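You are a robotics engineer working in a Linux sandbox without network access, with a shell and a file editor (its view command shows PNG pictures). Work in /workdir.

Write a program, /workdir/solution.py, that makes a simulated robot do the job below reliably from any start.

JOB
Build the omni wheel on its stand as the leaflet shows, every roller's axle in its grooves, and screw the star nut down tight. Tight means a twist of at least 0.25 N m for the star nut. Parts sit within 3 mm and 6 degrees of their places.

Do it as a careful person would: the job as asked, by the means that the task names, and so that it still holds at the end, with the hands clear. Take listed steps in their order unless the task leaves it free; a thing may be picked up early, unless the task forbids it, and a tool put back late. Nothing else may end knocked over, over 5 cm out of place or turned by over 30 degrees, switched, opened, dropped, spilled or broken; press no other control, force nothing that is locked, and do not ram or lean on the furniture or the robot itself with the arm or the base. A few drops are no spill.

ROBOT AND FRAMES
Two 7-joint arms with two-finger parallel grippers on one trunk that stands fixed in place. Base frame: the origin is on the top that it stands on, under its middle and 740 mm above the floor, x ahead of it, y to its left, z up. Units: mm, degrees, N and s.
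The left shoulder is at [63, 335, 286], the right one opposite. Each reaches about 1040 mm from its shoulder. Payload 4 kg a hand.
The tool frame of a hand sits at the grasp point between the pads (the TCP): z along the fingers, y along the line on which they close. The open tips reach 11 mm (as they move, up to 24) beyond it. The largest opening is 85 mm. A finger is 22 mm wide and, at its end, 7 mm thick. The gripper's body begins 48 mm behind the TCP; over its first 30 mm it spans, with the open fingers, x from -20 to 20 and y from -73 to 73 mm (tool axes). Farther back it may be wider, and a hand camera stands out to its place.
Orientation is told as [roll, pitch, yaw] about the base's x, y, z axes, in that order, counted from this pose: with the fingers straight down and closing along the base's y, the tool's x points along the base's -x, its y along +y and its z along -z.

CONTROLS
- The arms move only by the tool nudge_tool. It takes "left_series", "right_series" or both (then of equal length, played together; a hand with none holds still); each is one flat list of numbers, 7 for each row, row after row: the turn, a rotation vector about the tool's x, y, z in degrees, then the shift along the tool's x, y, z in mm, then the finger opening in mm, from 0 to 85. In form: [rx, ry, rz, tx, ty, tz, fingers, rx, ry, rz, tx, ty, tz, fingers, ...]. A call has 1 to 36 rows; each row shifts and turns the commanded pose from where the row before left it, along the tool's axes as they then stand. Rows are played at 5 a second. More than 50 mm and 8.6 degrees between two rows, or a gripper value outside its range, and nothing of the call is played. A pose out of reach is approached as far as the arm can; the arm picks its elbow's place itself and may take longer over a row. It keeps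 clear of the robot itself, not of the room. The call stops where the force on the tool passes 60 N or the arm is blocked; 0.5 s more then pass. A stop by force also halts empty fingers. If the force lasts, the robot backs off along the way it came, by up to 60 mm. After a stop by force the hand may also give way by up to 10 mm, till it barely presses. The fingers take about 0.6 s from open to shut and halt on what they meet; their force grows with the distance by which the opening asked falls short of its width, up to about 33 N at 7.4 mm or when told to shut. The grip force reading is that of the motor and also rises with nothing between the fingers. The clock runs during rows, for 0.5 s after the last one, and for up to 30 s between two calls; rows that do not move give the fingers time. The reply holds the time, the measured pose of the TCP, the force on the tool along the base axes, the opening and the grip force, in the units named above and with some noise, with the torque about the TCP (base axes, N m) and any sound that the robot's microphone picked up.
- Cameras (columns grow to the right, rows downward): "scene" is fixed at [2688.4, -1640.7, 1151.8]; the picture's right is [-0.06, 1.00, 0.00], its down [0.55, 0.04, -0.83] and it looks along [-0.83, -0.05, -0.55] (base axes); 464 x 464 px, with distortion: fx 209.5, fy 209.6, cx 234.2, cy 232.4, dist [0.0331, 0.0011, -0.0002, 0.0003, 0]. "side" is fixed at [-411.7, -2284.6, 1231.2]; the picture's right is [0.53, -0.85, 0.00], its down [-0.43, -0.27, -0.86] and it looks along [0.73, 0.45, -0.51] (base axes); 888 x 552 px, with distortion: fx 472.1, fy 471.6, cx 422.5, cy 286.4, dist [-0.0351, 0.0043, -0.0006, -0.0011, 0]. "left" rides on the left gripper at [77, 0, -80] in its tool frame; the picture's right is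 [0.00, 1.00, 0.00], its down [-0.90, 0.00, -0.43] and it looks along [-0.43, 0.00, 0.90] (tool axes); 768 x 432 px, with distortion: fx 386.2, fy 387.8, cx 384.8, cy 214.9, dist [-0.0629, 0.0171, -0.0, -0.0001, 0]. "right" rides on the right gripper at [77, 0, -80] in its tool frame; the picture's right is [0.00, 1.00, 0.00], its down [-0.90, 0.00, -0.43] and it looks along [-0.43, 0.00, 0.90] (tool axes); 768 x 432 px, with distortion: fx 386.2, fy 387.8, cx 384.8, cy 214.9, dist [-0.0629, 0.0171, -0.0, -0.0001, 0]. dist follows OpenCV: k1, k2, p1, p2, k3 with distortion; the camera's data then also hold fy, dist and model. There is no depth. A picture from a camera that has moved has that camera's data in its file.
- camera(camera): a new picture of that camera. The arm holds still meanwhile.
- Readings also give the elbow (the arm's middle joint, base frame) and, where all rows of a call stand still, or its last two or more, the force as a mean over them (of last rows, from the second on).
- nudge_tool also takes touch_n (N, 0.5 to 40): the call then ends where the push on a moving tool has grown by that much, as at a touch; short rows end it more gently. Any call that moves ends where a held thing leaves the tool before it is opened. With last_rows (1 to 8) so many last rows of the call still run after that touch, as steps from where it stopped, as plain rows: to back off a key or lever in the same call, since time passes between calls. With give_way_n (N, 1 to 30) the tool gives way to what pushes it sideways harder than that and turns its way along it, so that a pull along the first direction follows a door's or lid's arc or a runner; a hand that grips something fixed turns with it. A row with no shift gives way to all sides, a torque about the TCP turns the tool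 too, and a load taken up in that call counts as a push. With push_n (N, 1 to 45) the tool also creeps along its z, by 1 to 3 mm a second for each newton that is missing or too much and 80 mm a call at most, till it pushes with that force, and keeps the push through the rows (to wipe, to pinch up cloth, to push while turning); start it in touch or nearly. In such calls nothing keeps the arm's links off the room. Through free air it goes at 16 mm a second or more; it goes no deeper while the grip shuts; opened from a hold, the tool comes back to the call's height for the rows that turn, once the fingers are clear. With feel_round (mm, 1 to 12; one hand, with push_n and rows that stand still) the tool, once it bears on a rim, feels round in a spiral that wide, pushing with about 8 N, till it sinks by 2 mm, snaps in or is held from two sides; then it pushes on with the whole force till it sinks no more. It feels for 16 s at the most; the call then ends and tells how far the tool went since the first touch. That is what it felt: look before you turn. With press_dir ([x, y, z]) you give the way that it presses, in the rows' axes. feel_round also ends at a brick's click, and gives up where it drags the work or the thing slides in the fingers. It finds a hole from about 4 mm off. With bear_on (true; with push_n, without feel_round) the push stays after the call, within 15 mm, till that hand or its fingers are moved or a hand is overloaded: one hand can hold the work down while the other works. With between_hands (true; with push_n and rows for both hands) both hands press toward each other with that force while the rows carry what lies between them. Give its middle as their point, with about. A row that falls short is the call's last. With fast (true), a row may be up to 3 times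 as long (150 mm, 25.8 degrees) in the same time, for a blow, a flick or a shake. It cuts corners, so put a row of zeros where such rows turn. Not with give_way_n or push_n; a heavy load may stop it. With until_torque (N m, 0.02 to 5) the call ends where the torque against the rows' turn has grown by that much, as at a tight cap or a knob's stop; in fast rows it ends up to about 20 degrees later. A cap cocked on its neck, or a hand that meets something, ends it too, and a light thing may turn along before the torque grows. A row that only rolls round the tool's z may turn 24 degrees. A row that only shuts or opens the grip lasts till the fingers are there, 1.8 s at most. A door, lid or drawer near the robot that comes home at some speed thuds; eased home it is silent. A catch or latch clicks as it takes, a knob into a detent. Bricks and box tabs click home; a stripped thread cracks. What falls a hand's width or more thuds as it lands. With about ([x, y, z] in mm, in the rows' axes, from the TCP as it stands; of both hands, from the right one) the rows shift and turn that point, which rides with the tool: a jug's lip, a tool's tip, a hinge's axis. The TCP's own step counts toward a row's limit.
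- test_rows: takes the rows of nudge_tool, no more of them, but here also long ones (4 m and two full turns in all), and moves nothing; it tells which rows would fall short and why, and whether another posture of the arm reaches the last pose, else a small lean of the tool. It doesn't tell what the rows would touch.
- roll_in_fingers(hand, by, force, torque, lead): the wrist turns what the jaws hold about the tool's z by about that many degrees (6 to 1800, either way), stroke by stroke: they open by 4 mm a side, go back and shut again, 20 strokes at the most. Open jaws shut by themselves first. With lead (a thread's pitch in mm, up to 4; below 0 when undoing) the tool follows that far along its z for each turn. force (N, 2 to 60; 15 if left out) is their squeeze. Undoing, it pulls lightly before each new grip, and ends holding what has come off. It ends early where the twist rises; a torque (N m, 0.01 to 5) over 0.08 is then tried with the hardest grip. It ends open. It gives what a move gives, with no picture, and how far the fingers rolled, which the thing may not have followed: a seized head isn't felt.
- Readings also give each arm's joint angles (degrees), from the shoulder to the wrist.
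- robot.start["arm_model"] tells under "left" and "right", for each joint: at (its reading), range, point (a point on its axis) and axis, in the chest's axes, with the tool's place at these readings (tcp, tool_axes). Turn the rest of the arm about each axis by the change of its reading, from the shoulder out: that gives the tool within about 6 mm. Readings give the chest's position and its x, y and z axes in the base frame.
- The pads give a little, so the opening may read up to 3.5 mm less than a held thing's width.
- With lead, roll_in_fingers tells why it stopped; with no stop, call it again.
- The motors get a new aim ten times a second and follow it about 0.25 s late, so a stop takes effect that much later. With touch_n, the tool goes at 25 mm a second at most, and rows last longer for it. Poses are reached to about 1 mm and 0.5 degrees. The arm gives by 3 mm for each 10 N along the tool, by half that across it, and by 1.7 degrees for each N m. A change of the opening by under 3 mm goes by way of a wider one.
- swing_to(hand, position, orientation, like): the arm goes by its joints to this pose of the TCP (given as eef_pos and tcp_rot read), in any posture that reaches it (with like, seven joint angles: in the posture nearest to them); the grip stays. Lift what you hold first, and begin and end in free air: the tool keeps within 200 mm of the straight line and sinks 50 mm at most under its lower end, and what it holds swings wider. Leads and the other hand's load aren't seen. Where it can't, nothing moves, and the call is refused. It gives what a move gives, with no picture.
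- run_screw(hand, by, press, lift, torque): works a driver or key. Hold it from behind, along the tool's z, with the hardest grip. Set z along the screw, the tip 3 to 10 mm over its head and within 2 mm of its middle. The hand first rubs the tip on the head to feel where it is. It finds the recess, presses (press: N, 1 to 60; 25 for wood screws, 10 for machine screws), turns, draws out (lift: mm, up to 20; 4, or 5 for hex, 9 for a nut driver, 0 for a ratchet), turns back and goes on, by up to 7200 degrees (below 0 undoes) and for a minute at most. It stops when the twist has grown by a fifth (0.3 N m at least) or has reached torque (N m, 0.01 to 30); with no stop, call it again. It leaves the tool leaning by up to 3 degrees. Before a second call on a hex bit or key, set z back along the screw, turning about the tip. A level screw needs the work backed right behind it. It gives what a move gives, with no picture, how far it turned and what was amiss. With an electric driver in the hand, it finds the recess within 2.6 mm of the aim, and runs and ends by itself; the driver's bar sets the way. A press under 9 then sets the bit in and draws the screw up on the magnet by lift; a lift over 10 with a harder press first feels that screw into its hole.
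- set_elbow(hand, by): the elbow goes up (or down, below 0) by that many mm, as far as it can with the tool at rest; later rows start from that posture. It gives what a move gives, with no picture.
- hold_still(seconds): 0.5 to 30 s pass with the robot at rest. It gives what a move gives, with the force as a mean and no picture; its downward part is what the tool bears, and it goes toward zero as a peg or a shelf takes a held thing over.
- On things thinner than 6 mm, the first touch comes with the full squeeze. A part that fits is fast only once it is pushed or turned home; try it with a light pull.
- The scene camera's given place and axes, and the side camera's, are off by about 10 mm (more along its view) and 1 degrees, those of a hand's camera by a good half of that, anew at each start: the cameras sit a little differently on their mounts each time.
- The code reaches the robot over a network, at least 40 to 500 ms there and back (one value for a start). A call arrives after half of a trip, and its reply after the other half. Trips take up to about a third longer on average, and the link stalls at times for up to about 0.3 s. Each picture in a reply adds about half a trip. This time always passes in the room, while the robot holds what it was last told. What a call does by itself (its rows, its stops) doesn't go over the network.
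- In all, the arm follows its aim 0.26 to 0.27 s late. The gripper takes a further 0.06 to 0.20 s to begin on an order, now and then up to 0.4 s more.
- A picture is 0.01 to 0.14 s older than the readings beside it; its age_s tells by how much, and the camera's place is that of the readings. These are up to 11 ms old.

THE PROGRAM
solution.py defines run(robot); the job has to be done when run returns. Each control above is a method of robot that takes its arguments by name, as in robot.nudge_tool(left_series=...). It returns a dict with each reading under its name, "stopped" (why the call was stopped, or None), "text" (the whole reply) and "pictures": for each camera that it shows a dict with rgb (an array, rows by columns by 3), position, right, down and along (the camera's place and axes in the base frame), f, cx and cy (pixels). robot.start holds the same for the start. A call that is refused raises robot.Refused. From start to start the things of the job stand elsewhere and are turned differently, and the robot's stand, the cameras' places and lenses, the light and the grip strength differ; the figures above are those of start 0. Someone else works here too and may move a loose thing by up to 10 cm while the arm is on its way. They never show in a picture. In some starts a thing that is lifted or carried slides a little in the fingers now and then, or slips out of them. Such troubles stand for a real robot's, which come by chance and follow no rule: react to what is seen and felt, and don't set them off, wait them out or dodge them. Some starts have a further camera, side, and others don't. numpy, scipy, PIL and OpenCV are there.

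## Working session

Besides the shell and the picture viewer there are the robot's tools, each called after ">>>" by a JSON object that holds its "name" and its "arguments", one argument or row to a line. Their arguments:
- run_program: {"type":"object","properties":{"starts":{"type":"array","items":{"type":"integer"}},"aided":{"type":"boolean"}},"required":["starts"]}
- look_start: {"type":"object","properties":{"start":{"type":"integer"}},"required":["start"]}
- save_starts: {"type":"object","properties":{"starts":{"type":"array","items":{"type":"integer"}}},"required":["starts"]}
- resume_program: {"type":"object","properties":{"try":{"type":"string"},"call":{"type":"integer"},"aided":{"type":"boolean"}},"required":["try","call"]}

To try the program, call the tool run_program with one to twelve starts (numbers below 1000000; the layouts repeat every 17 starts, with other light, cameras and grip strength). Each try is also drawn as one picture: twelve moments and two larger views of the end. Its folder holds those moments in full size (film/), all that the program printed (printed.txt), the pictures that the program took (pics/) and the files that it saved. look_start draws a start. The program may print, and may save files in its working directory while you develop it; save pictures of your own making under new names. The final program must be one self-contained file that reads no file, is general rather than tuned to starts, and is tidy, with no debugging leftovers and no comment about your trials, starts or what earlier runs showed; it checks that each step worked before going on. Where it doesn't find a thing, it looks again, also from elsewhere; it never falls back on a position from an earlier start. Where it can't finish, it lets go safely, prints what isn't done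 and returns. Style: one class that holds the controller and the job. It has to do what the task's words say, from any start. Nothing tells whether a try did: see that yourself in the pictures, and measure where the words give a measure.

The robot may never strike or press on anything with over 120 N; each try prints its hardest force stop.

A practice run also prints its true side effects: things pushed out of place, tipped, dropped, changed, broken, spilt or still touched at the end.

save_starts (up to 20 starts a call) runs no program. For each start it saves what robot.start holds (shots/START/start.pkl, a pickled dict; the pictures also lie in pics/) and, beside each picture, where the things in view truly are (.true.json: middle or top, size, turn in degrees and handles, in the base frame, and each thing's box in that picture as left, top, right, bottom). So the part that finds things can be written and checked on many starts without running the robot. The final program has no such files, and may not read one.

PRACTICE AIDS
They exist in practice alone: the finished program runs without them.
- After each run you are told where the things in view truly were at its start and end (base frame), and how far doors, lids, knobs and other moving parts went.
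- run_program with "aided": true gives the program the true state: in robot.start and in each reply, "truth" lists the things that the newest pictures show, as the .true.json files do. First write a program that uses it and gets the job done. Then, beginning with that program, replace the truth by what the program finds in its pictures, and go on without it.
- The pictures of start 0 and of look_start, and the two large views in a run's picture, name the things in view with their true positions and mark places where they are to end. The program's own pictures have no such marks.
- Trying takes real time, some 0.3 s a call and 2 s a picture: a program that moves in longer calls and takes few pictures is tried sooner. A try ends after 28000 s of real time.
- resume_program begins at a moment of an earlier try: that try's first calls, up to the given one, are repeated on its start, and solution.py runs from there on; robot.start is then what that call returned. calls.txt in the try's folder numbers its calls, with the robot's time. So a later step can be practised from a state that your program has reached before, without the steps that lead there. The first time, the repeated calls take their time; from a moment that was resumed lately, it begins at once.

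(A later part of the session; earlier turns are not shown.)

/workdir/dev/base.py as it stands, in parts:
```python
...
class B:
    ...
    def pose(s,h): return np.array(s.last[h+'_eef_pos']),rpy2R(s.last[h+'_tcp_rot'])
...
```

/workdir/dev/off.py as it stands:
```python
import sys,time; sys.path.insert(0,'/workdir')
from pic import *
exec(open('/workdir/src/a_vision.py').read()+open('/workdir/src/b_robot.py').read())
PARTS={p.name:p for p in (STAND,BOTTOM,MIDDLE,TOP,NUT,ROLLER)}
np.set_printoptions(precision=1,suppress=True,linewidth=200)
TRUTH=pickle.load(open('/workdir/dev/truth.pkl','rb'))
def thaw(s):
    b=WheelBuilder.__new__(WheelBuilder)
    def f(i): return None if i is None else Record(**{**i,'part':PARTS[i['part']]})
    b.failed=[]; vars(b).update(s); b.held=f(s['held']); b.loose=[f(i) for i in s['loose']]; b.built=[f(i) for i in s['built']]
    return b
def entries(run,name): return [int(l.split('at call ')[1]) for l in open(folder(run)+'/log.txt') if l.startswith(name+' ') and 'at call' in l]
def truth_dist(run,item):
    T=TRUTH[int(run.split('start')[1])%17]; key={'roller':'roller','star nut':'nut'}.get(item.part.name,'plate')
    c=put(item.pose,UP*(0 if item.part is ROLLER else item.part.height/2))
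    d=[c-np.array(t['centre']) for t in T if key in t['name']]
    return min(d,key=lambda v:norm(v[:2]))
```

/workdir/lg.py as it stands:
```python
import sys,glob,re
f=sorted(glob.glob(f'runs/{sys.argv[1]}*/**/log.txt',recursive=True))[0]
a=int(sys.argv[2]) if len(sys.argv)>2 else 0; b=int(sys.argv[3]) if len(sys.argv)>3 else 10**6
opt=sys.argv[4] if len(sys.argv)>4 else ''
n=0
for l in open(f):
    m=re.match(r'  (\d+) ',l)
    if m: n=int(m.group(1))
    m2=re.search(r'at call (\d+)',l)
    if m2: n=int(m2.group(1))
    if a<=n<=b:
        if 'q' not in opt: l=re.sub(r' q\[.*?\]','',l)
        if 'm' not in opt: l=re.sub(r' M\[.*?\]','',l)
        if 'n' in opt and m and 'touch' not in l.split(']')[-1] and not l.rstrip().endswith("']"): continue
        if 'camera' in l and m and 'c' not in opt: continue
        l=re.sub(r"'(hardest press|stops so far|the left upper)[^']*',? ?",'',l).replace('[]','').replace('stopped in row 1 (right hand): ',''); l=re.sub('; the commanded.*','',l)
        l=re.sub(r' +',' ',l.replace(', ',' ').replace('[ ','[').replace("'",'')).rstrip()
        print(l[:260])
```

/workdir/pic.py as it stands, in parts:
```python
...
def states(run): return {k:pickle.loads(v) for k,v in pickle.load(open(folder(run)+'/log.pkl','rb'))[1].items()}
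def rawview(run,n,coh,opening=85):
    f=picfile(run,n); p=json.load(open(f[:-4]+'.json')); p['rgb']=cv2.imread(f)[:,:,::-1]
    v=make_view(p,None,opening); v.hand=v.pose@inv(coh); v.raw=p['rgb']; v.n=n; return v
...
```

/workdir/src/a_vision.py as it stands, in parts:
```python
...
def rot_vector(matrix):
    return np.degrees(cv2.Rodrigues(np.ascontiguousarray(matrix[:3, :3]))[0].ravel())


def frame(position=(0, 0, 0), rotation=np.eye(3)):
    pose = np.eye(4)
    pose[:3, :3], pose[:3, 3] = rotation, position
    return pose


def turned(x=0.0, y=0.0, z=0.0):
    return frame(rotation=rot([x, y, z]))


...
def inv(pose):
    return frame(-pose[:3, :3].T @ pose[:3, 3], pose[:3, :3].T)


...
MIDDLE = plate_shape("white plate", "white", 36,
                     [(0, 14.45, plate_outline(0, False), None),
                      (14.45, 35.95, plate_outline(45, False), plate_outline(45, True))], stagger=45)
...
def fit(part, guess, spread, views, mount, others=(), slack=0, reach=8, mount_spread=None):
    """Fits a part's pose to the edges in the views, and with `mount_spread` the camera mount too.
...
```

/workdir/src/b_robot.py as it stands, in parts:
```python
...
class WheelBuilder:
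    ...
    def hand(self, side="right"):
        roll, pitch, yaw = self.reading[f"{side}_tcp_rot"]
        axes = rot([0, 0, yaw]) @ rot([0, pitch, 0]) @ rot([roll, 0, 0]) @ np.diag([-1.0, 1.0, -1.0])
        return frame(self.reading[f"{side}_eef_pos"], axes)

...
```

View /workdir/view/a.png

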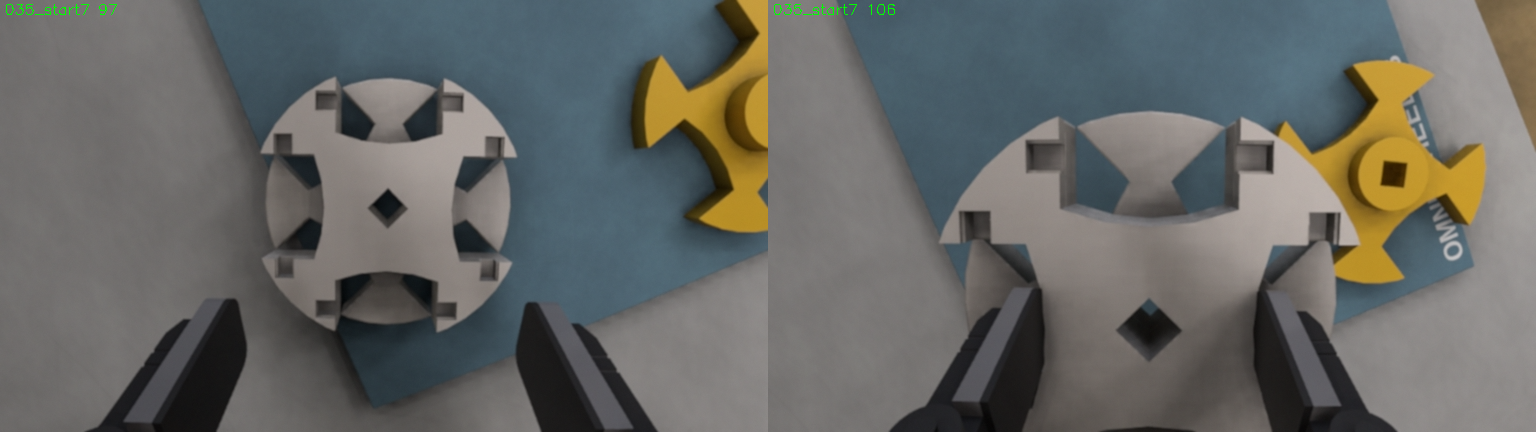

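```bash
cd /workdir && ls dev | tr '\n' ' '; echo; cat pic.py; sed -n 1,25p dev/o30.py
```

```text
a_vision_v4.py a_vision_v5.py a_vision_v8.py b_robot_hook.py b_robot_v1.py b_robot_v2.py b_robot_v3.py b_robot_v4.py b_robot_v5_allright.py b_robot_v6.py b_robot_v7.py b_robot_v8.py ba.py base.py cam.py e1.py e2.py e3.py e4.py e5.py e6.py e7.py e8.py e9.py ed30.py ed31.py ed32.py kin.py meas.pkl meas2.pkl measure.py measure2.py o1.py o10.py o11.py o12.py o13.py o14.py o15.py o16.py o17.py o18.pkl o18.py o19.py o2.py o20.py o21.py o22.py o23.py o24.py o25.py o26.py o27.py o28.py o29.py o3.py o30.py o4.py o5.py o6.py o7.py o8.py o9.py off.py rec_new.py sub.py t1.py t2.py t3.py t4.py tail.py truth.pkl vis.py 
"""pic.py run n... [rRUN n...] -> view/a.png raw pictures at camera calls"""
from ov import *
def picfile(run,n):
    cams=[int(l.split()[0]) for l in open(folder(run)+'/log.txt') if l.split()[1:2]==['camera']]
    return sorted(glob.glob(folder(run)+'/pics/*_right.png'),key=lambda n:int(os.path.basename(n).split('_')[0]))[-len(cams):][cams.index(n)]
def cams(run): return [int(l.split()[0]) for l in open(folder(run)+'/log.txt') if l.split()[1:2]==['camera']]
def states(run): return {k:pickle.loads(v) for k,v in pickle.load(open(folder(run)+'/log.pkl','rb'))[1].items()}
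def rawview(run,n,coh,opening=85):
    f=picfile(run,n); p=json.load(open(f[:-4]+'.json')); p['rgb']=cv2.imread(f)[:,:,::-1]
    v=make_view(p,None,opening); v.hand=v.pose@inv(coh); v.raw=p['rgb']; v.n=n; return v
if __name__=='__main__':
    run=sys.argv[1]; ims=[]
    for a in sys.argv[2:]:
        if a.startswith('r'): run=a[1:]; continue
        n=min(c for c in cams(run) if c>=int(a)); im=cv2.imread(picfile(run,n)); s=float(os.environ.get('S',1))
        im=cv2.resize(im,None,fx=s,fy=s,interpolation=cv2.INTER_AREA); cv2.putText(im,f"{run} {n}",(4,14),0,.5,(0,255,0),1); ims.append(im)
    sheet(ims,2)
import sys; sys.path.insert(0,'dev')
from off import *
from multiprocessing import Pool
def one(run):
    S=states(run); a=entries(run,'survey')[0]; s=S[a]; b=thaw(s)
    vs=[rawview(run,n,s['camera_on_hand']) for n in [c for c in cams(run) if c>a][:3]]
    b.look_down_at=lambda x,y: vs.pop(0)
    b.survey([BOTTOM,MIDDLE,TOP,NUT,ROLLER])
    return f"{run[4:]} R{sum(i.part is ROLLER for i in b.loose)} "+' '.join(f"{truth_dist(run,i)} T{tilt(i.pose):.0f} w{i.worth:.2f}" for i in b.loose if i.part is NUT)
runs=sorted(os.path.basename(d) for d in glob.glob('runs/03[23]_*'))
with Pool(4) as p: print('\n'.join(p.map(one,runs)))
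```

```bash
cd /workdir && cat dev/off.py ov.py | head -60; cat > dev/o31.py <<'E'
import sys; sys.path.insert(0,'dev')
from off import *
run='035_start7'
S=states(run); s=S[106]; b=thaw(s)
v=rawview(run,106,s['camera_on_hand'],57.7)
g=v.hand@b.held.pose
for d in [(0,0,0),(0,0,-5),(0,0,5),(0,0,-10)]:
  for ax in (0,-8,8,-16,16):
    gg=frame(d)@v.hand@turned(y=ax)@b.held.pose
    r=fit(MIDDLE,gg,[3,3,3,4,4,4],[v],b.mount,[],12,8)
    e=inv(v.hand)@r.pose@inv(b.held.pose)
    print(d,ax,round(r.support,2),e[:3,3].round(1),rot_vector(e).round(1))
E
python3 dev/o31.py
```

```text
import sys,time; sys.path.insert(0,'/workdir')
from pic import *
exec(open('/workdir/src/a_vision.py').read()+open('/workdir/src/b_robot.py').read())
PARTS={p.name:p for p in (STAND,BOTTOM,MIDDLE,TOP,NUT,ROLLER)}
np.set_printoptions(precision=1,suppress=True,linewidth=200)
TRUTH=pickle.load(open('/workdir/dev/truth.pkl','rb'))
def thaw(s):
    b=WheelBuilder.__new__(WheelBuilder)
    def f(i): return None if i is None else Record(**{**i,'part':PARTS[i['part']]})
    b.failed=[]; vars(b).update(s); b.held=f(s['held']); b.loose=[f(i) for i in s['loose']]; b.built=[f(i) for i in s['built']]
    return b
def entries(run,name): return [int(l.split('at call ')[1]) for l in open(folder(run)+'/log.txt') if l.startswith(name+' ') and 'at call' in l]
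def truth_dist(run,item):
    T=TRUTH[int(run.split('start')[1])%17]; key={'roller':'roller','star nut':'nut'}.get(item.part.name,'plate')
    c=put(item.pose,UP*(0 if item.part is ROLLER else item.part.height/2))
    d=[c-np.array(t['centre']) for t in T if key in t['name']]
    return min(d,key=lambda v:norm(v[:2]))
"""ov.py run n[:part[:k]] ... -> view/a.png : overlays of logged fits, cropped"""
import sys,glob,pickle,json,os; sys.path.insert(0,'/workdir/src')
from a_vision import *
PARTS={p.name:p for p in (STAND,BOTTOM,MIDDLE,TOP,NUT,ROLLER)}
def folder(run): return os.path.dirname(sorted(glob.glob(f'/workdir/runs/{run}*/**/log.pkl',recursive=True))[0])
def logs(run): return pickle.load(open(folder(run)+'/log.pkl','rb'))[0]
def viewof(run,e):
    cams=[int(l.split()[0]) for l in open(folder(run)+'/log.txt') if l.split()[1:2]==['camera']]
    f=sorted(glob.glob(folder(run)+'/pics/*_right.png'),key=lambda n:int(os.path.basename(n).split('_')[0]))[-len(cams):][cams.index(e['n'])]
    p=json.load(open(f[:-4]+'.json')); p['rgb']=cv2.imread(f)[:,:,::-1]
    v=make_view(p,e['hand'],e['opening']); v.raw=p['rgb']; return v
def draw(v,part,pose,mount,others,size=500,gamma=.7):
    cam=v.pose@mount; i=visible_edges(part,pose,v,cam,others); px=project(v,put(inv(cam)@pose,part.points[i]))
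    al=project(v,put(inv(cam)@pose,part.points)); lo=np.clip(al.min(0),0,[768,432]); hi=np.clip(al.max(0),0,[768,432]); c=(lo+hi)/2; h=max(hi-lo)/2*1.15+22; k=size/(2*h)
    M=np.array([[k,0,-k*(c[0]-h)],[0,k,-k*(c[1]-h)]]); im=cv2.warpAffine(np.ascontiguousarray((255*(v.raw[:,:,::-1]/255)**gamma).astype(np.uint8)),M,(size,size),flags=cv2.INTER_CUBIC)
    for q in px@M[:,:2].T+M[:,2]: cv2.circle(im,tuple(np.round(q*16).astype(int)),16,(0,255,0),-1,cv2.LINE_AA,4)
    return im
def sheet(ims,cols=3,out='/workdir/view/a.png'):
    while len(ims)%cols and len(ims)>cols: ims.append(ims[0]*0)
    cv2.imwrite(out,np.vstack([np.hstack(ims[i:i+cols]) for i in range(0,len(ims),cols)]))
if __name__=='__main__':
    ims=[]; run=sys.argv[1]
    for a in sys.argv[2:]:
        if a.startswith('r'): run=a[1:]; continue
        a=a.split(':'); es=[e for e in logs(run) if e['n']==int(a[0]) and (len(a)<2 or a[1] in e['part'])]
        e=es[int(a[2]) if len(a)>2 else 0]
        im=draw(viewof(run,e),PARTS[e['part']],e['pose'],e['mount'],[(PARTS[n],p) for n,p in e['others']],int(os.environ.get('S',420)))
        cv2.putText(im,f"{run} {e['n']} s{e['support']:.2f}",(4,14),0,.5,(255,255,0),1); ims.append(im)
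    sheet(ims)
(0, 0, 0) 0 0.27 [ 1.2 -3.2  1. ] [-3.4 -1.3 -1.2]
(0, 0, 0) -8 0.45 [-0.4  0.1  4.3] [-1.8 -3.8 -2. ]
(0, 0, 0) 8 0.21 [-2.2 -1.3  0.5] [-0.6  7.7 -0.6]
(0, 0, 0) -16 0.35 [ 0.1 -1.1  4.7] [  0.3 -11.1  -0.6]
(0, 0, 0) 16 0.11 [-0.2  0.2  0.5] [-1.2 15.9 -1.5]
(0, 0, -5) 0 0.51 [-2.5 -0.5  7.9] [-0.6 -1.1 -1.1]
(0, 0, -5) -8 0.92 [-3.7 -1.  10.2] [ 0.4  0.  -0.5]
(0, 0, -5) 8 0.31 [-3.7 -0.1  4.4] [ 0.7  6.7 -0.9]
(0, 0, -5) -16 0.32 [ 0.1 -0.2  4.9] [  1.2 -11.3  -0.2]
(0, 0, -5) 16 0.2 [ 0.6 -0.9  4.2] [-1.3 13.8 -1.3]
(0, 0, 5) 0 0.18 [ 0.8 -0.2 -3.8] [-0.2  1.5 -0.5]
(0, 0, 5) -8 0.35 [ 2.3 -3.4 -0.8] [-1.3 -5.5 -0.9]
(0, 0, 5) 8 0.18 [ 1.1 -0.  -5.4] [1.9 6.4 0.3]
(0, 0, 5) -16 0.27 [ 5.9  0.1 -3.6] [  1.8 -17.8  -0.3]
(0, 0, 5) 16 0.11 [ 0.6 -0.4 -4.7] [-0.2 15.4  1.4]
(0, 0, -10) 0 0.92 [-3.7 -1.  10.2] [ 0.4  0.  -0.5]
(0, 0, -10) -8 0.92 [-3.7 -1.  10.2] [ 0.4  0.  -0.5]
(0, 0, -10) 8 0.92 [-3.7 -1.  10.3] [ 0.4  0.1 -0.5]
(0, 0, -10) -16 0.28 [-1.4  0.1 10.8] [  0.1 -13.5   0.8]
(0, 0, -10) 16 0.24 [-2.7 -0.7  8.9] [ 0.9 10.7 -0. ]
```

>>> {"name": "run_program", "arguments": {
  "starts": [112,113,114,115,116,117,118,119,120,121,122,123]
}}

```text
start 112: the program ran to its end; ended at 882 s after 400 calls; force stops 0; side effects: none; picture: runs/036_start112/film.png
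truly, at the start (base frame, mm): wheel stand middle [508.0, -276.0, 69.0], turned 147.0 degrees; rubber roller middle [225.0, -109.0, 29.0], turned -11.0 degrees; rubber roller middle [214.0, -168.0, 29.0], turned -11.0 degrees; rubber roller middle [203.0, -227.0, 29.0], turned -11.0 degrees; rubber roller middle [191.0, -286.0, 29.0], turned -11.0 degrees; rubber roller middle [325.0, -129.0, 29.0], turned -11.0 degrees; rubber roller middle [314.0, -188.0, 29.0], turned -11.0 degrees; rubber roller middle [303.0, -246.0, 29.0], turned -11.0 degrees; rubber roller middle [291.0, -305.0, 29.0], turned -11.0 degrees; wheel plate middle [701.0, -239.0, 19.0], turned 7.0 degrees; wheel plate middle [693.0, -90.0, 28.0], turned -3.0 degrees; wheel plate middle [922.0, -120.0, 21.0], turned 138.0 degrees; star nut middle [834.0, -296.0, 20.0], turned 41.0 degrees; omni wheel leaflet middle [526.0, 148.0, 133.0], turned 3.0 degrees; omni wheel parts board middle [772.0, -161.0, 5.0], turned 3.0 degrees
truly, at the end (base frame, mm): wheel stand middle [508.0, -276.0, 69.0], turned 147.0 degrees; rubber roller middle [553.0, -265.0, 92.0], turned 103.0 degrees; rubber roller middle [498.0, -230.0, 92.0], turned -167.0 degrees; rubber roller middle [463.0, -286.0, 92.0], turned -77.0 degrees; rubber roller middle [519.0, -321.0, 92.0], turned 13.0 degrees; rubber roller middle [533.0, -236.0, 56.0], turned -33.0 degrees; rubber roller middle [469.0, -251.0, 56.0], turned -123.0 degrees; rubber roller middle [484.0, -314.0, 56.0], turned -33.0 degrees; rubber roller middle [547.0, -300.0, 56.0], turned 57.0 degrees; wheel plate middle [508.0, -275.0, 51.0], turned -33.0 degrees; wheel plate middle [508.0, -275.0, 78.0], turned -32.0 degrees; wheel plate middle [508.0,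 -276.0, 108.0], turned 58.0 degrees; star nut middle [508.0, -276.0, 129.0], turned 15.0 degrees; omni wheel leaflet middle [526.0, 148.0, 133.0], turned 3.0 degrees; omni wheel parts board middle [258.0, -207.0, 16.0], turned -11.0 degrees; omni wheel parts board middle [772.0, -161.0, 5.0], turned 3.0 degrees
Stopped because the arm did not get to its place. Not done: tightening the star nut.
calls 398 real 1327 cpu 23

start 113: the program ran to its end; ended at 681 s after 390 calls; force stops 0; side effects: none; picture: runs/036_start113/film.png
truly, at the start (base frame, mm): wheel stand middle [502.0, -115.0, 69.0], turned 138.0 degrees; rubber roller middle [215.0, -125.0, 29.0], turned -9.0 degrees; rubber roller middle [205.0, -184.0, 29.0], turned -9.0 degrees; rubber roller middle [196.0, -244.0, 29.0], turned -9.0 degrees; rubber roller middle [186.0, -303.0, 29.0], turned -9.0 degrees; rubber roller middle [316.0, -141.0, 29.0], turned -9.0 degrees; rubber roller middle [306.0, -201.0, 29.0], turned -9.0 degrees; rubber roller middle [297.0, -260.0, 29.0], turned -9.0 degrees; rubber roller middle [287.0, -319.0, 29.0], turned -9.0 degrees; wheel plate middle [737.0, -296.0, 19.0], turned -112.0 degrees; wheel plate middle [704.0, -94.0, 28.0], turned -4.0 degrees; wheel plate middle [873.0, -43.0, 22.0], turned 132.0 degrees; star nut middle [576.0, -257.0, 10.0], turned -69.0 degrees; omni wheel leaflet middle [474.0, 140.0, 133.0], turned -10.0 degrees; omni wheel parts board middle [251.0, -221.0, 16.0], turned -9.0 degrees; omni wheel parts board middle [782.0, -166.0, 5.0], turned 2.0 degrees
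truly, at the end (base frame, mm): wheel stand middle [502.0, -115.0, 69.0], turned 138.0 degrees; rubber roller middle [472.0, -149.0, 56.0], turned -42.0 degrees; rubber roller middle [456.0, -117.0, 92.0], turned -87.0 degrees; rubber roller middle [505.0, -160.0, 92.0], turned 3.0 degrees; rubber roller middle [549.0, -112.0, 92.0], turned 93.0 degrees; rubber roller middle [467.0, -84.0, 56.0], turned -132.0 degrees; rubber roller middle [532.0, -80.0, 56.0], turned 138.0 degrees; rubber roller middle [537.0, -145.0, 56.0], turned 48.0 degrees; rubber roller middle [500.0, -69.0, 92.0], turned -177.0 degrees; wheel plate middle [502.0, -115.0, 51.0], turned -42.0 degrees; wheel plate middle [502.0, -115.0, 78.0], turned 48.0 degrees; wheel plate middle [502.0, -115.0, 108.0], turned -132.0 degrees; star nut middle [502.0, -115.0, 137.0], turned -72.0 degrees; omni wheel leaflet middle [474.0, 140.0, 133.0], turned -10.0 degrees; omni wheel parts board middle [252.0, -222.0, 16.0], turned -9.0 degrees; omni wheel parts board middle [782.0, -166.0, 5.0], turned 2.0 degrees
Stopped because the arm did not get to its place. Not done: tightening the star nut.
calls 388 real 823 cpu 23

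start 114: the program ran to its end; ended at 682 s after 377 calls; force stops 0; side effects: none; picture: runs/036_start114/film.png
truly, at the start (base frame, mm): wheel stand middle [486.0, -283.0, 69.0], turned -8.0 degrees; rubber roller middle [187.0, -132.0, 29.0], turned 11.0 degrees; rubber roller middle [199.0, -191.0, 29.0], turned 11.0 degrees; rubber roller middle [210.0, -250.0, 29.0], turned 11.0 degrees; rubber roller middle [221.0, -309.0, 29.0], turned 11.0 degrees; rubber roller middle [288.0, -113.0, 29.0], turned 11.0 degrees; rubber roller middle [299.0, -172.0, 29.0], turned 11.0 degrees; rubber roller middle [310.0, -231.0, 29.0], turned 11.0 degrees; rubber roller middle [321.0, -290.0, 29.0], turned 11.0 degrees; wheel plate middle [672.0, -290.0, 19.0], turned -128.0 degrees; wheel plate middle [506.0, -88.0, 18.0], turned 56.0 degrees; wheel plate middle [855.0, -179.0, 22.0], turned 106.0 degrees; star nut middle [867.0, -337.0, 20.0], turned 5.0 degrees; omni wheel leaflet middle [505.0, 156.0, 133.0], turned 5.0 degrees; omni wheel parts board middle [254.0, -210.0, 16.0], turned 11.0 degrees; omni wheel parts board middle [793.0, -188.0, 5.0], turned -5.0 degrees
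truly, at the end (base frame, mm): wheel stand middle [486.0, -283.0, 69.0], turned -8.0 degrees; rubber roller middle [459.0, -246.0, 92.0], turned -143.0 degrees; rubber roller middle [450.0, -311.0, 92.0], turned -53.0 degrees; rubber roller middle [514.0, -319.0, 92.0], turned 38.0 degrees; rubber roller middle [523.0, -255.0, 92.0], turned 127.0 degrees; rubber roller middle [531.0, -289.0, 56.0], turned 82.0 degrees; rubber roller middle [493.0, -237.0, 56.0], turned 172.0 degrees; rubber roller middle [480.0, -329.0, 56.0], turned -8.0 degrees; rubber roller middle [441.0, -277.0, 56.0], turned 82.0 degrees; wheel plate middle [486.0, -283.0, 51.0], turned -98.0 degrees; wheel plate middle [487.0, -283.0, 78.0], turned -8.0 degrees; wheel plate middle [486.0, -283.0, 108.0], turned 82.0 degrees; star nut middle [486.0, -283.0, 137.0], turned -38.0 degrees; omni wheel leaflet middle [505.0, 156.0, 133.0], turned 5.0 degrees; omni wheel parts board middle [255.0, -210.0, 16.0], turned 11.0 degrees; omni wheel parts board middle [793.0, -188.0, 5.0], turned -5.0 degrees
truly, parts that move: brown mailer left lid wing turns from 90 (shut) to 0 (open) degrees: 0 at the start, 0 to 0 on the way, 0 at the end
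Stopped because the arm did not get to its place. Not done: tightening the star nut.
calls 375 real 820 cpu 23

start 115: the program ran to its end; ended at 700 s after 409 calls; force stops 0; side effects: none; picture: runs/036_start115/film.png
truly, at the start (base frame, mm): wheel stand middle [506.0, -213.0, 69.0], turned -71.0 degrees; rubber roller middle [206.0, -171.0, 29.0], turned 3.0 degrees; rubber roller middle [209.0, -231.0, 29.0], turned 3.0 degrees; rubber roller middle [212.0, -291.0, 29.0], turned 3.0 degrees; rubber roller middle [304.0, -106.0, 29.0], turned 3.0 degrees; rubber roller middle [307.0, -166.0, 29.0], turned 3.0 degrees; rubber roller middle [311.0, -226.0, 29.0], turned 3.0 degrees; rubber roller middle [314.0, -286.0, 29.0], turned 3.0 degrees; wheel plate middle [739.0, -284.0, 19.0], turned 179.0 degrees; wheel plate middle [691.0, -121.0, 28.0], turned 172.0 degrees; wheel plate middle [890.0, -73.0, 21.0], turned -57.0 degrees; star nut middle [900.0, -282.0, 20.0], turned -66.0 degrees; omni wheel leaflet middle [409.0, 144.0, 133.0], turned 15.0 degrees; omni wheel parts board middle [258.0, -198.0, 16.0], turned 3.0 degrees
truly, at the end (base frame, mm): wheel stand middle [506.0, -213.0, 69.0], turned -71.0 degrees; rubber roller middle [464.0, -194.0, 92.0], turned -115.0 degrees; rubber roller middle [487.0, -255.0, 92.0], turned -25.0 degrees; rubber roller middle [547.0, -232.0, 92.0], turned 65.0 degrees; rubber roller middle [463.0, -229.0, 56.0], turned 110.0 degrees; rubber roller middle [490.0, -170.0, 56.0], turned -160.0 degrees; rubber roller middle [550.0, -197.0, 56.0], turned 110.0 degrees; rubber roller middle [522.0, -257.0, 56.0], turned 20.0 degrees; wheel plate middle [506.0, -213.0, 51.0],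 turned -160.0 degrees; wheel plate middle [506.0, -213.0, 78.0], turned -160.0 degrees; wheel plate middle [506.0, -213.0, 108.0], turned -161.0 degrees; star nut middle [506.0, -213.0, 137.0], turned -100.0 degrees; omni wheel leaflet middle [409.0, 144.0, 133.0], turned 15.0 degrees; omni wheel parts board middle [259.0, -198.0, 16.0], turned 2.0 degrees; omni wheel parts board middle [773.0, -219.0, 5.0], turned -3.0 degrees
truly, parts that move: brown mailer left lid wing turns from 90 (shut) to 0 (open) degrees: 0 at the start, 0 to 0 on the way, 0 at the end; brown mailer left inner wall turns from 90 (shut) to 0 (open) degrees: 0 at the start, 0 to 0 on the way, 0 at the end; brown mailer left front ear turns from 90 (shut) to 0 (open) degrees: -0 at the start, -0 to -0 on the way, -0 at the end
Stopped because the arm did not get to its place. Not done: tightening the star nut.
calls 407 real 882 cpu 24

start 116: the program ran to its end; ended at 725 s after 377 calls; force stops 0; side effects: none; picture: runs/036_start116/film.png
truly, at the start (base frame, mm): wheel stand middle [501.0, -209.0, 69.0], turned 120.0 degrees; rubber roller middle [208.0, -123.0, 29.0], turned -1.0 degrees; rubber roller middle [207.0, -183.0, 29.0], turned -1.0 degrees; rubber roller middle [207.0, -243.0, 29.0], turned -1.0 degrees; rubber roller middle [206.0, -303.0, 29.0], turned -1.0 degrees; rubber roller middle [310.0, -124.0, 29.0], turned -1.0 degrees; rubber roller middle [309.0, -184.0, 29.0], turned -1.0 degrees; rubber roller middle [309.0, -244.0, 29.0], turned -1.0 degrees; rubber roller middle [308.0, -304.0, 29.0], turned -1.0 degrees; wheel plate middle [716.0, -264.0, 19.0], turned -97.0 degrees; wheel plate middle [689.0, -114.0, 28.0], turned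 -3.0 degrees; wheel plate middle [863.0, -47.0, 22.0], turned -71.0 degrees; star nut middle [906.0, -188.0, 20.0], turned -147.0 degrees; omni wheel leaflet middle [457.0, 118.0, 133.0], turned 10.0 degrees; omni wheel parts board middle [767.0, -185.0, 5.0], turned 3.0 degrees; omni wheel parts board middle [258.0, -213.0, 16.0], turned -1.0 degrees
truly, at the end (base frame, mm): wheel stand middle [501.0, -209.0, 69.0], turned 120.0 degrees; rubber roller middle [513.0, -164.0, 92.0], turned 165.0 degrees; rubber roller middle [458.0, -197.0, 92.0], turned -105.0 degrees; rubber roller middle [490.0, -253.0, 92.0], turned -15.0 degrees; rubber roller middle [546.0, -220.0, 92.0], turned 75.0 degrees; rubber roller middle [525.0, -249.0, 56.0], turned 30.0 degrees; rubber roller middle [540.0, -186.0, 56.0], turned 120.0 degrees; rubber roller middle [478.0, -169.0, 56.0], turned -150.0 degrees; rubber roller middle [462.0, -233.0, 56.0], turned -60.0 degrees; wheel plate middle [501.0, -209.0, 51.0], turned -60.0 degrees; wheel plate middle [501.0, -208.0, 78.0], turned 30.0 degrees; wheel plate middle [502.0, -209.0, 108.0], turned 30.0 degrees; star nut middle [501.0, -209.0, 137.0], turned -90.0 degrees; omni wheel leaflet middle [457.0, 118.0, 133.0], turned 10.0 degrees; omni wheel parts board middle [257.0, -213.0, 16.0], turned 0.0 degrees; omni wheel parts board middle [767.0, -185.0, 5.0], turned 3.0 degrees
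Stopped because the arm did not get to its place. Not done: tightening the star nut.
calls 375 real 880 cpu 24

start 117: the program ran to its end; ended at 810 s after 375 calls; force stops 0; side effects: none; picture: runs/036_start117/film.png
truly, at the start (base frame, mm): wheel stand middle [510.0, -138.0, 69.0], turned 0.0 degrees; rubber roller middle [237.0, -105.0, 29.0], turned -15.0 degrees; rubber roller middle [221.0, -163.0, 29.0], turned -15.0 degrees; rubber roller middle [206.0, -221.0, 29.0], turned -15.0 degrees; rubber roller middle [190.0, -278.0, 29.0], turned -15.0 degrees; rubber roller middle [336.0, -132.0, 29.0], turned -15.0 degrees; rubber roller middle [320.0, -190.0, 29.0], turned -15.0 degrees; rubber roller middle [304.0, -248.0, 29.0], turned -15.0 degrees; rubber roller middle [288.0, -305.0, 29.0], turned -15.0 degrees; wheel plate middle [691.0, -301.0, 19.0], turned 73.0 degrees; wheel plate middle [694.0, -122.0, 28.0], turned -7.0 degrees; wheel plate middle [883.0, -136.0, 22.0], turned 38.0 degrees; star nut middle [532.0, -264.0, 10.0], turned -167.0 degrees; omni wheel leaflet middle [495.0, 97.0, 133.0], turned -4.0 degrees; omni wheel parts board middle [263.0, -204.0, 16.0], turned -15.0 degrees
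truly, at the end (base frame, mm): wheel stand middle [510.0, -138.0, 69.0], turned 0.0 degrees; rubber roller middle [478.0, -171.0, 92.0], turned -45.0 degrees; rubber roller middle [478.0, -106.0, 92.0], turned -135.0 degrees; rubber roller middle [543.0, -171.0, 92.0], turned 45.0 degrees; rubber roller middle [542.0, -105.0, 92.0], turned 135.0 degrees; rubber roller middle [510.0, -183.0, 56.0], turned -180.0 degrees; rubber roller middle [465.0, -138.0, 56.0], turned -90.0 degrees; rubber roller middle [510.0, -92.0, 56.0], turned -180.0 degrees; rubber roller middle [557.0, -138.0, 56.0], turned 90.0 degrees; wheel plate middle [510.0, -138.0, 51.0], turned 90.0 degrees; wheel plate middle [510.0, -138.0, 78.0], turned 0.0 degrees; wheel plate middle [510.0, -138.0, 108.0], turned 90.0 degrees; star nut middle [510.0, -138.0, 137.0], turned -150.0 degrees; omni wheel leaflet middle [495.0, 97.0, 133.0], turned -4.0 degrees; omni wheel parts board middle [261.0, -204.0, 16.0], turned -15.0 degrees; omni wheel parts board middle [768.0, -198.0, 5.0], turned -1.0 degrees
truly, parts that move: brown mailer left lid wing turns from 90 (shut) to 0 (open) degrees: 0 at the start, 0 to 0 on the way, 0 at the end; brown mailer left front ear turns from 90 (shut) to 0 (open) degrees: -0 at the start, -0 to -0 on the way, -0 at the end
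Stopped because the arm did not get to its place. Not done: tightening the star nut.
calls 373 real 892 cpu 24

start 118: the program ran to its end; ended at 988 s after 408 calls; force stops 0; side effects: none; picture: runs/036_start118/film.png
truly, at the start (base frame, mm): wheel stand middle [517.0, -185.0, 69.0], turned 162.0 degrees; rubber roller middle [201.0, -143.0, 29.0], turned 15.0 degrees; rubber roller middle [216.0, -201.0, 29.0], turned 15.0 degrees; rubber roller middle [231.0, -259.0, 29.0], turned 15.0 degrees; rubber roller middle [246.0, -317.0, 29.0], turned 15.0 degrees; rubber roller middle [299.0, -117.0, 29.0], turned 15.0 degrees; rubber roller middle [315.0, -175.0, 29.0], turned 15.0 degrees; rubber roller middle [330.0, -233.0, 29.0], turned 15.0 degrees; rubber roller middle [345.0, -291.0, 29.0], turned 15.0 degrees; wheel plate middle [721.0, -334.0, 19.0], turned -96.0 degrees; wheel plate middle [710.0, -126.0, 28.0], turned -10.0 degrees; wheel plate middle [894.0, -140.0, 22.0], turned -89.0 degrees; star nut middle [837.0, -377.0, 10.0], turned 120.0 degrees; omni wheel leaflet middle [535.0, 121.0, 133.0], turned -3.0 degrees; omni wheel parts board middle [273.0, -216.0, 16.0], turned 15.0 degrees
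truly, at the end (base frame, mm): wheel stand middle [517.0, -185.0, 69.0], turned 162.0 degrees; rubber roller middle [560.0, -198.0, 56.0], turned 73.0 degrees; rubber roller middle [496.0, -144.0, 92.0], turned -153.0 degrees; rubber roller middle [539.0, -225.0, 92.0], turned 28.0 degrees; rubber roller middle [477.0, -206.0, 92.0], turned 117.0 degrees; rubber roller middle [504.0, -229.0, 56.0], turned -18.0 degrees; rubber roller middle [473.0, -172.0, 56.0], turned -108.0 degrees; rubber roller middle [559.0, -163.0, 92.0], turned -63.0 degrees; rubber roller middle [531.0, -142.0, 56.0], turned -18.0 degrees; wheel plate middle [517.0, -185.0, 51.0], turned -107.0 degrees; wheel plate middle [517.0, -185.0, 78.0], turned -18.0 degrees; wheel plate middle [517.0, -185.0, 108.0], turned -18.0 degrees; star nut middle [517.0, -185.0, 129.0], turned 148.0 degrees; omni wheel leaflet middle [535.0, 121.0, 133.0], turned -3.0 degrees; omni wheel parts board middle [274.0, -216.0, 16.0], turned 15.0 degrees; omni wheel parts board middle [780.0, -206.0, 5.0], turned -4.0 degrees
Stopped because the arm did not get to its place. Not done: tightening the star nut.
calls 405 real 1365 cpu 24

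start 119: the program ran to its end; ended at 1078 s after 441 calls; force stops 0; side effects: none; picture: runs/036_start119/film.png
truly, at the start (base frame, mm): wheel stand middle [510.0, -138.0, 69.0], turned 0.0 degrees; rubber roller middle [204.0, -125.0, 29.0], turned -1.0 degrees; rubber roller middle [202.0, -185.0, 29.0], turned -1.0 degrees; rubber roller middle [201.0, -245.0, 29.0], turned -1.0 degrees; rubber roller middle [199.0, -305.0, 29.0], turned -1.0 degrees; rubber roller middle [306.0, -128.0, 29.0], turned -1.0 degrees; rubber roller middle [304.0, -188.0, 29.0], turned -1.0 degrees; rubber roller middle [303.0, -248.0, 29.0], turned -1.0 degrees; rubber roller middle [301.0, -308.0, 29.0], turned -1.0 degrees; wheel plate middle [667.0, -272.0, 19.0], turned -21.0 degrees; wheel plate middle [703.0, -122.0, 28.0], turned -8.0 degrees; wheel plate middle [888.0, -227.0, 22.0], turned -23.0 degrees; star nut middle [516.0, -298.0, 10.0], turned 107.0 degrees; omni wheel leaflet middle [452.0, 105.0, 133.0], turned 9.0 degrees; omni wheel parts board middle [253.0, -216.0, 16.0], turned -1.0 degrees
truly, at the end (base frame, mm): wheel stand middle [510.0, -138.0, 69.0], turned 0.0 degrees; rubber roller middle [464.0, -138.0, 56.0], turned -89.0 degrees; rubber roller middle [542.0, -104.0, 92.0], turned 135.0 degrees; rubber roller middle [478.0, -170.0, 92.0], turned -44.0 degrees; rubber roller middle [544.0, -170.0, 92.0], turned 45.0 degrees; rubber roller middle [511.0, -184.0, 56.0], turned 0.0 degrees; rubber roller middle [556.0, -137.0, 56.0], turned 91.0 degrees; rubber roller middle [509.0, -92.0, 56.0], turned -179.0 degrees; rubber roller middle [478.0, -106.0, 92.0], turned -134.0 degrees; wheel plate middle [510.0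, -138.0, 51.0], turned 1.0 degrees; wheel plate middle [510.0, -138.0, 78.0], turned 1.0 degrees; wheel plate middle [510.0, -138.0, 108.0], turned 0.0 degrees; star nut middle [510.0, -138.0, 129.0], turned 78.0 degrees; omni wheel leaflet middle [452.0, 105.0, 133.0], turned 9.0 degrees; omni wheel parts board middle [255.0, -216.0, 16.0], turned -2.0 degrees; omni wheel parts board middle [776.0, -200.0, 5.0], turned -2.0 degrees
calls 441 real 1501 cpu 27

start 120: the program ran to its end; ended at 902 s after 398 calls; force stops 0; side effects: none; picture: runs/036_start120/film.png
truly, at the start (base frame, mm): wheel stand middle [513.0, -94.0, 69.0], turned -164.0 degrees; rubber roller middle [210.0, -123.0, 29.0], turned -4.0 degrees; rubber roller middle [206.0, -183.0, 29.0], turned -4.0 degrees; rubber roller middle [202.0, -243.0, 29.0], turned -4.0 degrees; rubber roller middle [199.0, -303.0, 29.0], turned -4.0 degrees; rubber roller middle [312.0, -129.0, 29.0], turned -4.0 degrees; rubber roller middle [308.0, -189.0, 29.0], turned -4.0 degrees; rubber roller middle [304.0, -249.0, 29.0], turned -4.0 degrees; rubber roller middle [300.0, -309.0, 29.0], turned -4.0 degrees; wheel plate middle [492.0, -312.0, 9.0], turned 25.0 degrees; wheel plate middle [679.0, -307.0, 28.0], turned -39.0 degrees; wheel plate middle [891.0, -242.0, 22.0], turned -115.0 degrees; star nut middle [702.0, -29.0, 14.0], turned -91.0 degrees; omni wheel leaflet middle [436.0, 123.0, 133.0], turned 5.0 degrees; omni wheel parts board middle [255.0, -215.0, 16.0], turned -4.0 degrees
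truly, at the end (base frame, mm): wheel stand middle [513.0, -94.0, 69.0], turned -164.0 degrees; rubber roller middle [469.0, -107.0, 56.0], turned -74.0 degrees; rubber roller middle [534.0, -53.0, 92.0], turned 152.0 degrees; rubber roller middle [491.0, -133.0, 92.0], turned -29.0 degrees; rubber roller middle [554.0, -116.0, 92.0], turned 61.0 degrees; rubber roller middle [526.0, -138.0, 56.0], turned 16.0 degrees; rubber roller middle [557.0, -82.0, 56.0], turned 106.0 degrees; rubber roller middle [501.0, -50.0, 56.0], turned -164.0 degrees; rubber roller middle [473.0, -72.0, 92.0], turned -119.0 degrees; wheel plate middle [513.0, -94.0, 51.0], turned 16.0 degrees; wheel plate middle [513.0, -94.0, 78.0], turned 16.0 degrees; wheel plate middle [512.0, -94.0, 108.0], turned -74.0 degrees; star nut middle [513.0, -94.0, 129.0], turned -85.0 degrees; omni wheel leaflet middle [436.0, 123.0, 133.0], turned 5.0 degrees; omni wheel parts board middle [770.0, -188.0, 5.0], turned 0.0 degrees; omni wheel parts board middle [256.0, -215.0, 16.0], turned -4.0 degrees
truly, parts that move: brown mailer left lid wing turns from 90 (shut) to 0 (open) degrees: 0 at the start, 0 to 0 on the way, 0 at the end
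Stopped because the arm did not get to its place. Not done: tightening the star nut.
calls 396 real 1396 cpu 25

start 121: the program ran to its end; ended at 948 s after 417 calls; force stops 0; side effects: none; picture: runs/036_start121/film.png
truly, at the start (base frame, mm): wheel stand middle [523.0, -105.0, 69.0], turned 3.0 degrees; rubber roller middle [193.0, -118.0, 29.0], turned 2.0 degrees; rubber roller middle [195.0, -178.0, 29.0], turned 2.0 degrees; rubber roller middle [198.0, -238.0, 29.0], turned 2.0 degrees; rubber roller middle [200.0, -298.0, 29.0], turned 2.0 degrees; rubber roller middle [295.0, -114.0, 29.0], turned 2.0 degrees; rubber roller middle [297.0, -174.0, 29.0], turned 2.0 degrees; rubber roller middle [300.0, -234.0, 29.0], turned 2.0 degrees; rubber roller middle [302.0, -294.0, 29.0], turned 2.0 degrees; wheel plate middle [490.0, -274.0, 9.0], turned -146.0 degrees; wheel plate middle [689.0, -136.0, 28.0], turned -8.0 degrees; wheel plate middle [865.0, -330.0, 22.0], turned -85.0 degrees; star nut middle [643.0, -324.0, 20.0], turned 48.0 degrees; omni wheel leaflet middle [526.0, 132.0, 133.0], turned -14.0 degrees; omni wheel parts board middle [247.0, -205.0, 16.0], turned 2.0 degrees
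truly, at the end (base frame, mm): wheel stand middle [523.0, -105.0, 69.0], turned 3.0 degrees; rubber roller middle [557.0, -136.0, 92.0], turned 48.0 degrees; rubber roller middle [554.0, -71.0, 92.0], turned 138.0 degrees; rubber roller middle [489.0, -75.0, 92.0], turned -132.0 degrees; rubber roller middle [493.0, -140.0, 92.0], turned -42.0 degrees; rubber roller middle [478.0, -109.0, 56.0], turned -87.0 degrees; rubber roller middle [568.0, -102.0, 56.0], turned 93.0 degrees; rubber roller middle [520.0, -60.0, 56.0], turned -177.0 degrees; rubber roller middle [525.0, -152.0, 56.0], turned 3.0 degrees; wheel plate middle [523.0, -106.0, 51.0], turned -177.0 degrees; wheel plate middle [523.0, -106.0, 78.0], turned 3.0 degrees; wheel plate middle [523.0, -105.0, 108.0], turned -87.0 degrees; star nut middle [523.0, -105.0, 129.0], turned 23.0 degrees; omni wheel leaflet middle [526.0, 132.0, 133.0], turned -14.0 degrees; omni wheel parts board middle [762.0, -213.0, 5.0], turned -2.0 degrees; omni wheel parts board middle [248.0, -205.0, 16.0], turned 2.0 degrees
truly, parts that move: brown mailer left lid wing turns from 90 (shut) to 0 (open) degrees: 0 at the start, 0 to 0 on the way, 0 at the end; brown mailer left front ear turns from 90 (shut) to 0 (open) degrees: -0 at the start, -0 to -0 on the way, -0 at the end
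calls 417 real 1445 cpu 29

start 122: the program ran to its end; ended at 799 s after 411 calls; force stops 0; side effects: none; picture: runs/036_start122/film.png
truly, at the start (base frame, mm): wheel stand middle [493.0, -291.0, 69.0], turned -161.0 degrees; rubber roller middle [203.0, -127.0, 29.0], turned 5.0 degrees; rubber roller middle [208.0, -187.0, 29.0], turned 5.0 degrees; rubber roller middle [213.0, -246.0, 29.0], turned 5.0 degrees; rubber roller middle [218.0, -306.0, 29.0], turned 5.0 degrees; rubber roller middle [304.0, -118.0, 29.0], turned 5.0 degrees; rubber roller middle [310.0, -178.0, 29.0], turned 5.0 degrees; rubber roller middle [315.0, -237.0, 29.0], turned 5.0 degrees; rubber roller middle [320.0, -297.0, 29.0], turned 5.0 degrees; wheel plate middle [681.0, -292.0, 19.0], turned -169.0 degrees; wheel plate middle [648.0, -116.0, 28.0], turned 174.0 degrees; wheel plate middle [820.0, -101.0, 22.0], turned 102.0 degrees; star nut middle [900.0, -251.0, 20.0], turned 125.0 degrees; omni wheel leaflet middle [462.0, 89.0, 133.0], turned 4.0 degrees; omni wheel parts board middle [776.0, -212.0, 5.0], turned 6.0 degrees
truly, at the end (base frame, mm): wheel stand middle [493.0, -291.0, 69.0], turned -161.0 degrees; rubber roller middle [507.0, -334.0, 56.0], turned 19.0 degrees; rubber roller middle [451.0, -270.0, 92.0], turned -117.0 degrees; rubber roller middle [472.0, -332.0, 92.0], turned -27.0 degrees; rubber roller middle [535.0, -312.0, 92.0], turned 63.0 degrees; rubber roller middle [513.0, -250.0, 92.0], turned 153.0 degrees; rubber roller middle [536.0, -276.0, 56.0], turned 108.0 degrees; rubber roller middle [479.0, -247.0, 56.0], turned -162.0 degrees; rubber roller middle [450.0, -306.0, 56.0], turned -72.0 degrees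; wheel plate middle [493.0, -291.0, 51.0], turned 109.0 degrees; wheel plate middle [493.0, -291.0, 78.0], turned -162.0 degrees; wheel plate middle [493.0, -291.0, 108.0], turned 108.0 degrees; star nut middle [493.0, -291.0, 137.0], turned 78.0 degrees; omni wheel parts board middle [258.0, -212.0, 16.0], turned 5.0 degrees; omni wheel leaflet middle [462.0, 89.0, 133.0], turned 4.0 degrees; omni wheel parts board middle [776.0, -212.0, 5.0], turned 6.0 degrees
truly, parts that move: brown mailer left lid wing turns from 90 (shut) to 0 (open) degrees: 0 at the start, 0 to 0 on the way, 0 at the end; brown mailer left front ear turns from 90 (shut) to 0 (open) degrees: -0 at the start, -0 to -0 on the way, -0 at the end
Stopped because the arm did not get to its place. Not done: tightening the star nut.
calls 409 real 922 cpu 27

start 123: the program ran to its end; ended at 1127 s after 494 calls; force stops 0; side effects: none; picture: runs/036_start123/film.png
truly, at the start (base frame, mm): wheel stand middle [491.0, -139.0, 69.0], turned 0.0 degrees; rubber roller middle [208.0, -93.0, 29.0], turned -1.0 degrees; rubber roller middle [207.0, -153.0, 29.0], turned -1.0 degrees; rubber roller middle [205.0, -213.0, 29.0], turned -1.0 degrees; rubber roller middle [204.0, -273.0, 29.0], turned -1.0 degrees; rubber roller middle [310.0, -96.0, 29.0], turned -1.0 degrees; rubber roller middle [309.0, -156.0, 29.0], turned -1.0 degrees; rubber roller middle [307.0, -216.0, 29.0], turned -1.0 degrees; rubber roller middle [306.0, -276.0, 29.0], turned -1.0 degrees; wheel plate middle [677.0, -313.0, 19.0], turned 101.0 degrees; wheel plate middle [739.0, -121.0, 28.0], turned -56.0 degrees; wheel plate middle [954.0, -123.0, 22.0], turned -165.0 degrees; star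 nut middle [973.0, -275.0, 12.0], turned 125.0 degrees; omni wheel leaflet middle [420.0, 120.0, 133.0], turned -10.0 degrees; omni wheel parts board middle [815.0, -177.0, 5.0], turned -1.0 degrees
truly, at the end (base frame, mm): wheel stand middle [491.0, -139.0, 69.0], turned 0.0 degrees; rubber roller middle [459.0, -107.0, 92.0], turned 45.0 degrees; rubber roller middle [492.0, -186.0, 56.0], turned 0.0 degrees; rubber roller middle [459.0, -172.0, 92.0], turned -45.0 degrees; rubber roller middle [523.0, -172.0, 92.0], turned 45.0 degrees; rubber roller middle [524.0, -107.0, 92.0], turned -45.0 degrees; rubber roller middle [492.0, -94.0, 56.0], turned 180.0 degrees; rubber roller middle [538.0, -140.0, 56.0], turned 90.0 degrees; rubber roller middle [445.0, -139.0, 56.0], turned -90.0 degrees; wheel plate middle [492.0, -140.0, 51.0], turned 90.0 degrees; wheel plate middle [491.0, -140.0, 78.0], turned 0.0 degrees; wheel plate middle [491.0, -139.0, 108.0], turned 179.0 degrees; star nut middle [491.0, -139.0, 129.0], turned 138.0 degrees; omni wheel leaflet middle [420.0, 120.0, 133.0], turned -10.0 degrees; omni wheel parts board middle [258.0, -185.0, 16.0], turned -1.0 degrees; omni wheel parts board middle [815.0, -177.0, 5.0], turned -1.0 degrees
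truly, parts that move: brown mailer left lid wing turns from 90 (shut) to 0 (open) degrees: 0 at the start, 0 to 0 on the way, 0 at the end
calls 494 real 1711 cpu 50
```

```bash
cd /workdir && python3 lg.py 036_start113 378 390 q | grep -v ' fit ' | cut -c1-240; for d in runs/036_*; do echo == $d; grep '^!!' $d/log.txt | grep -v Refused | cut -c1-120; done
```

```text
 378 nudge5 t665.5 [502.2 -115.7 180.1] [-0.8 1.2 -131.8] F[0.3 -0.2 0.9] w39.9 q[24 31 -1 89 -1 59 24]
 380 nudge1 {touch_n: 8} t666.8 [501.8 -115.0 167.2] [-0.8 1.2 -131.8] F[0.7 -0.2 0.1] w39.9 q[24 32 -1 90 -1 57 24]
 381 nudge2 t667.8 [502.7 -115.2 167.7] [-1.2 0.9 -131.8] F[-0.6 -0.6 -1.2] w39.9 q[24 32 -1 90 -1 58 24]
 382 nudge1 {touch_n: 8} t669.4 [502.6 -114.8 154.9] [-1.0 1.0 -131.9] F[0.1 0.3 0.7] w39.9 q[24 33 -1 91 -1 56 24] the force on the tool changed by as much as was asked
let_go [58] at call 382
 383 nudge3 t670.8 [501.4 -114.8 154.4] [-1.0 1.0 -131.9] F[0.1 -0.3 0.1] w57.7 q[24 33 -1 91 -1 55 24]
 384 nudge6 t672.6 [501.8 -117.9 241.1] [-1.0 1.0 -131.9] F[-0.4 -0.5 -0.1] w57.7 q[24 27 -1 83 -1 69 23]
see_on_stand [star nut 120.0 134.0] at call 384
tighten_nut at call 385
!! Refused swing_to it found no way there; nothing moved {hand: right position: [502.1154226772463 -114.83797144948669 225.0] orientation: [180.0 6.076648503501691e-15 108.14606225066869] like: [26.070086819579693 98.72651057384131 0.0 68.3
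 386 swing0 t676.0 [502.4 -116.2 272.6] [-0.1 0.1 -89.9] F[-0.3 0.4 0.5] w57.7 q[24 26 -2 78 1 75 64]
!! Refused swing_to it found no way there; nothing moved {hand: right position: [502.1154226772463 -114.83797144948669 225.0] orientation: [180.0 6.076648503501691e-15 108.14606225066869] like: [26.070086819579693 98.72651057384131 0.0 68.3
 387 nudge23 t680.3 [502.8 -119.4 245.2] [-171.3 48.6 111.2] F[0.7 -0.5 0.1] w57.7 q[-26 90 -38 86 -64 100 148] stopped in row 19 (right hand): the arm was blocked
 388 nudge10 t681.1 [503.5 -120.8 246.9] [-172.0 48.3 110.5] F[0.6 0.7 -0.3] w57.7 q[-26 90 -38 85 -64 100 148] stopped in row 2 (right hand): the arm was blocked (forearm on something outside)
!! Mishap the arm did not get to its place (call 388)
free_hand at call 388
== runs/036_start112
!! Mishap the arm did not get to its place (call 398)
== runs/036_start113
!! Mishap the arm did not get to its place (call 388)
== runs/036_start114
!! Mishap the arm did not get to its place (call 375)
== runs/036_start115
!! Mishap the arm did not get to its place (call 407)
== runs/036_start116
!! Mishap the arm did not get to its place (call 375)
== runs/036_start117
!! Mishap the arm did not get to its place (call 373)
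== runs/036_start118
!! Mishap the arm did not get to its place (call 405)
== runs/036_start119
== runs/036_start120
!! Mishap the arm did not get to its place (call 396)
== runs/036_start121
== runs/036_start122
!! Mishap the arm did not get to its place (call 409)
== runs/036_start123
!! Mishap the roller slipped (call 259)
!! touch_roller -> None (call 268)
!! Mishap the star nut does not sit right in the fingers (call 416)
!! see_on_stand -> None (call 432)
```

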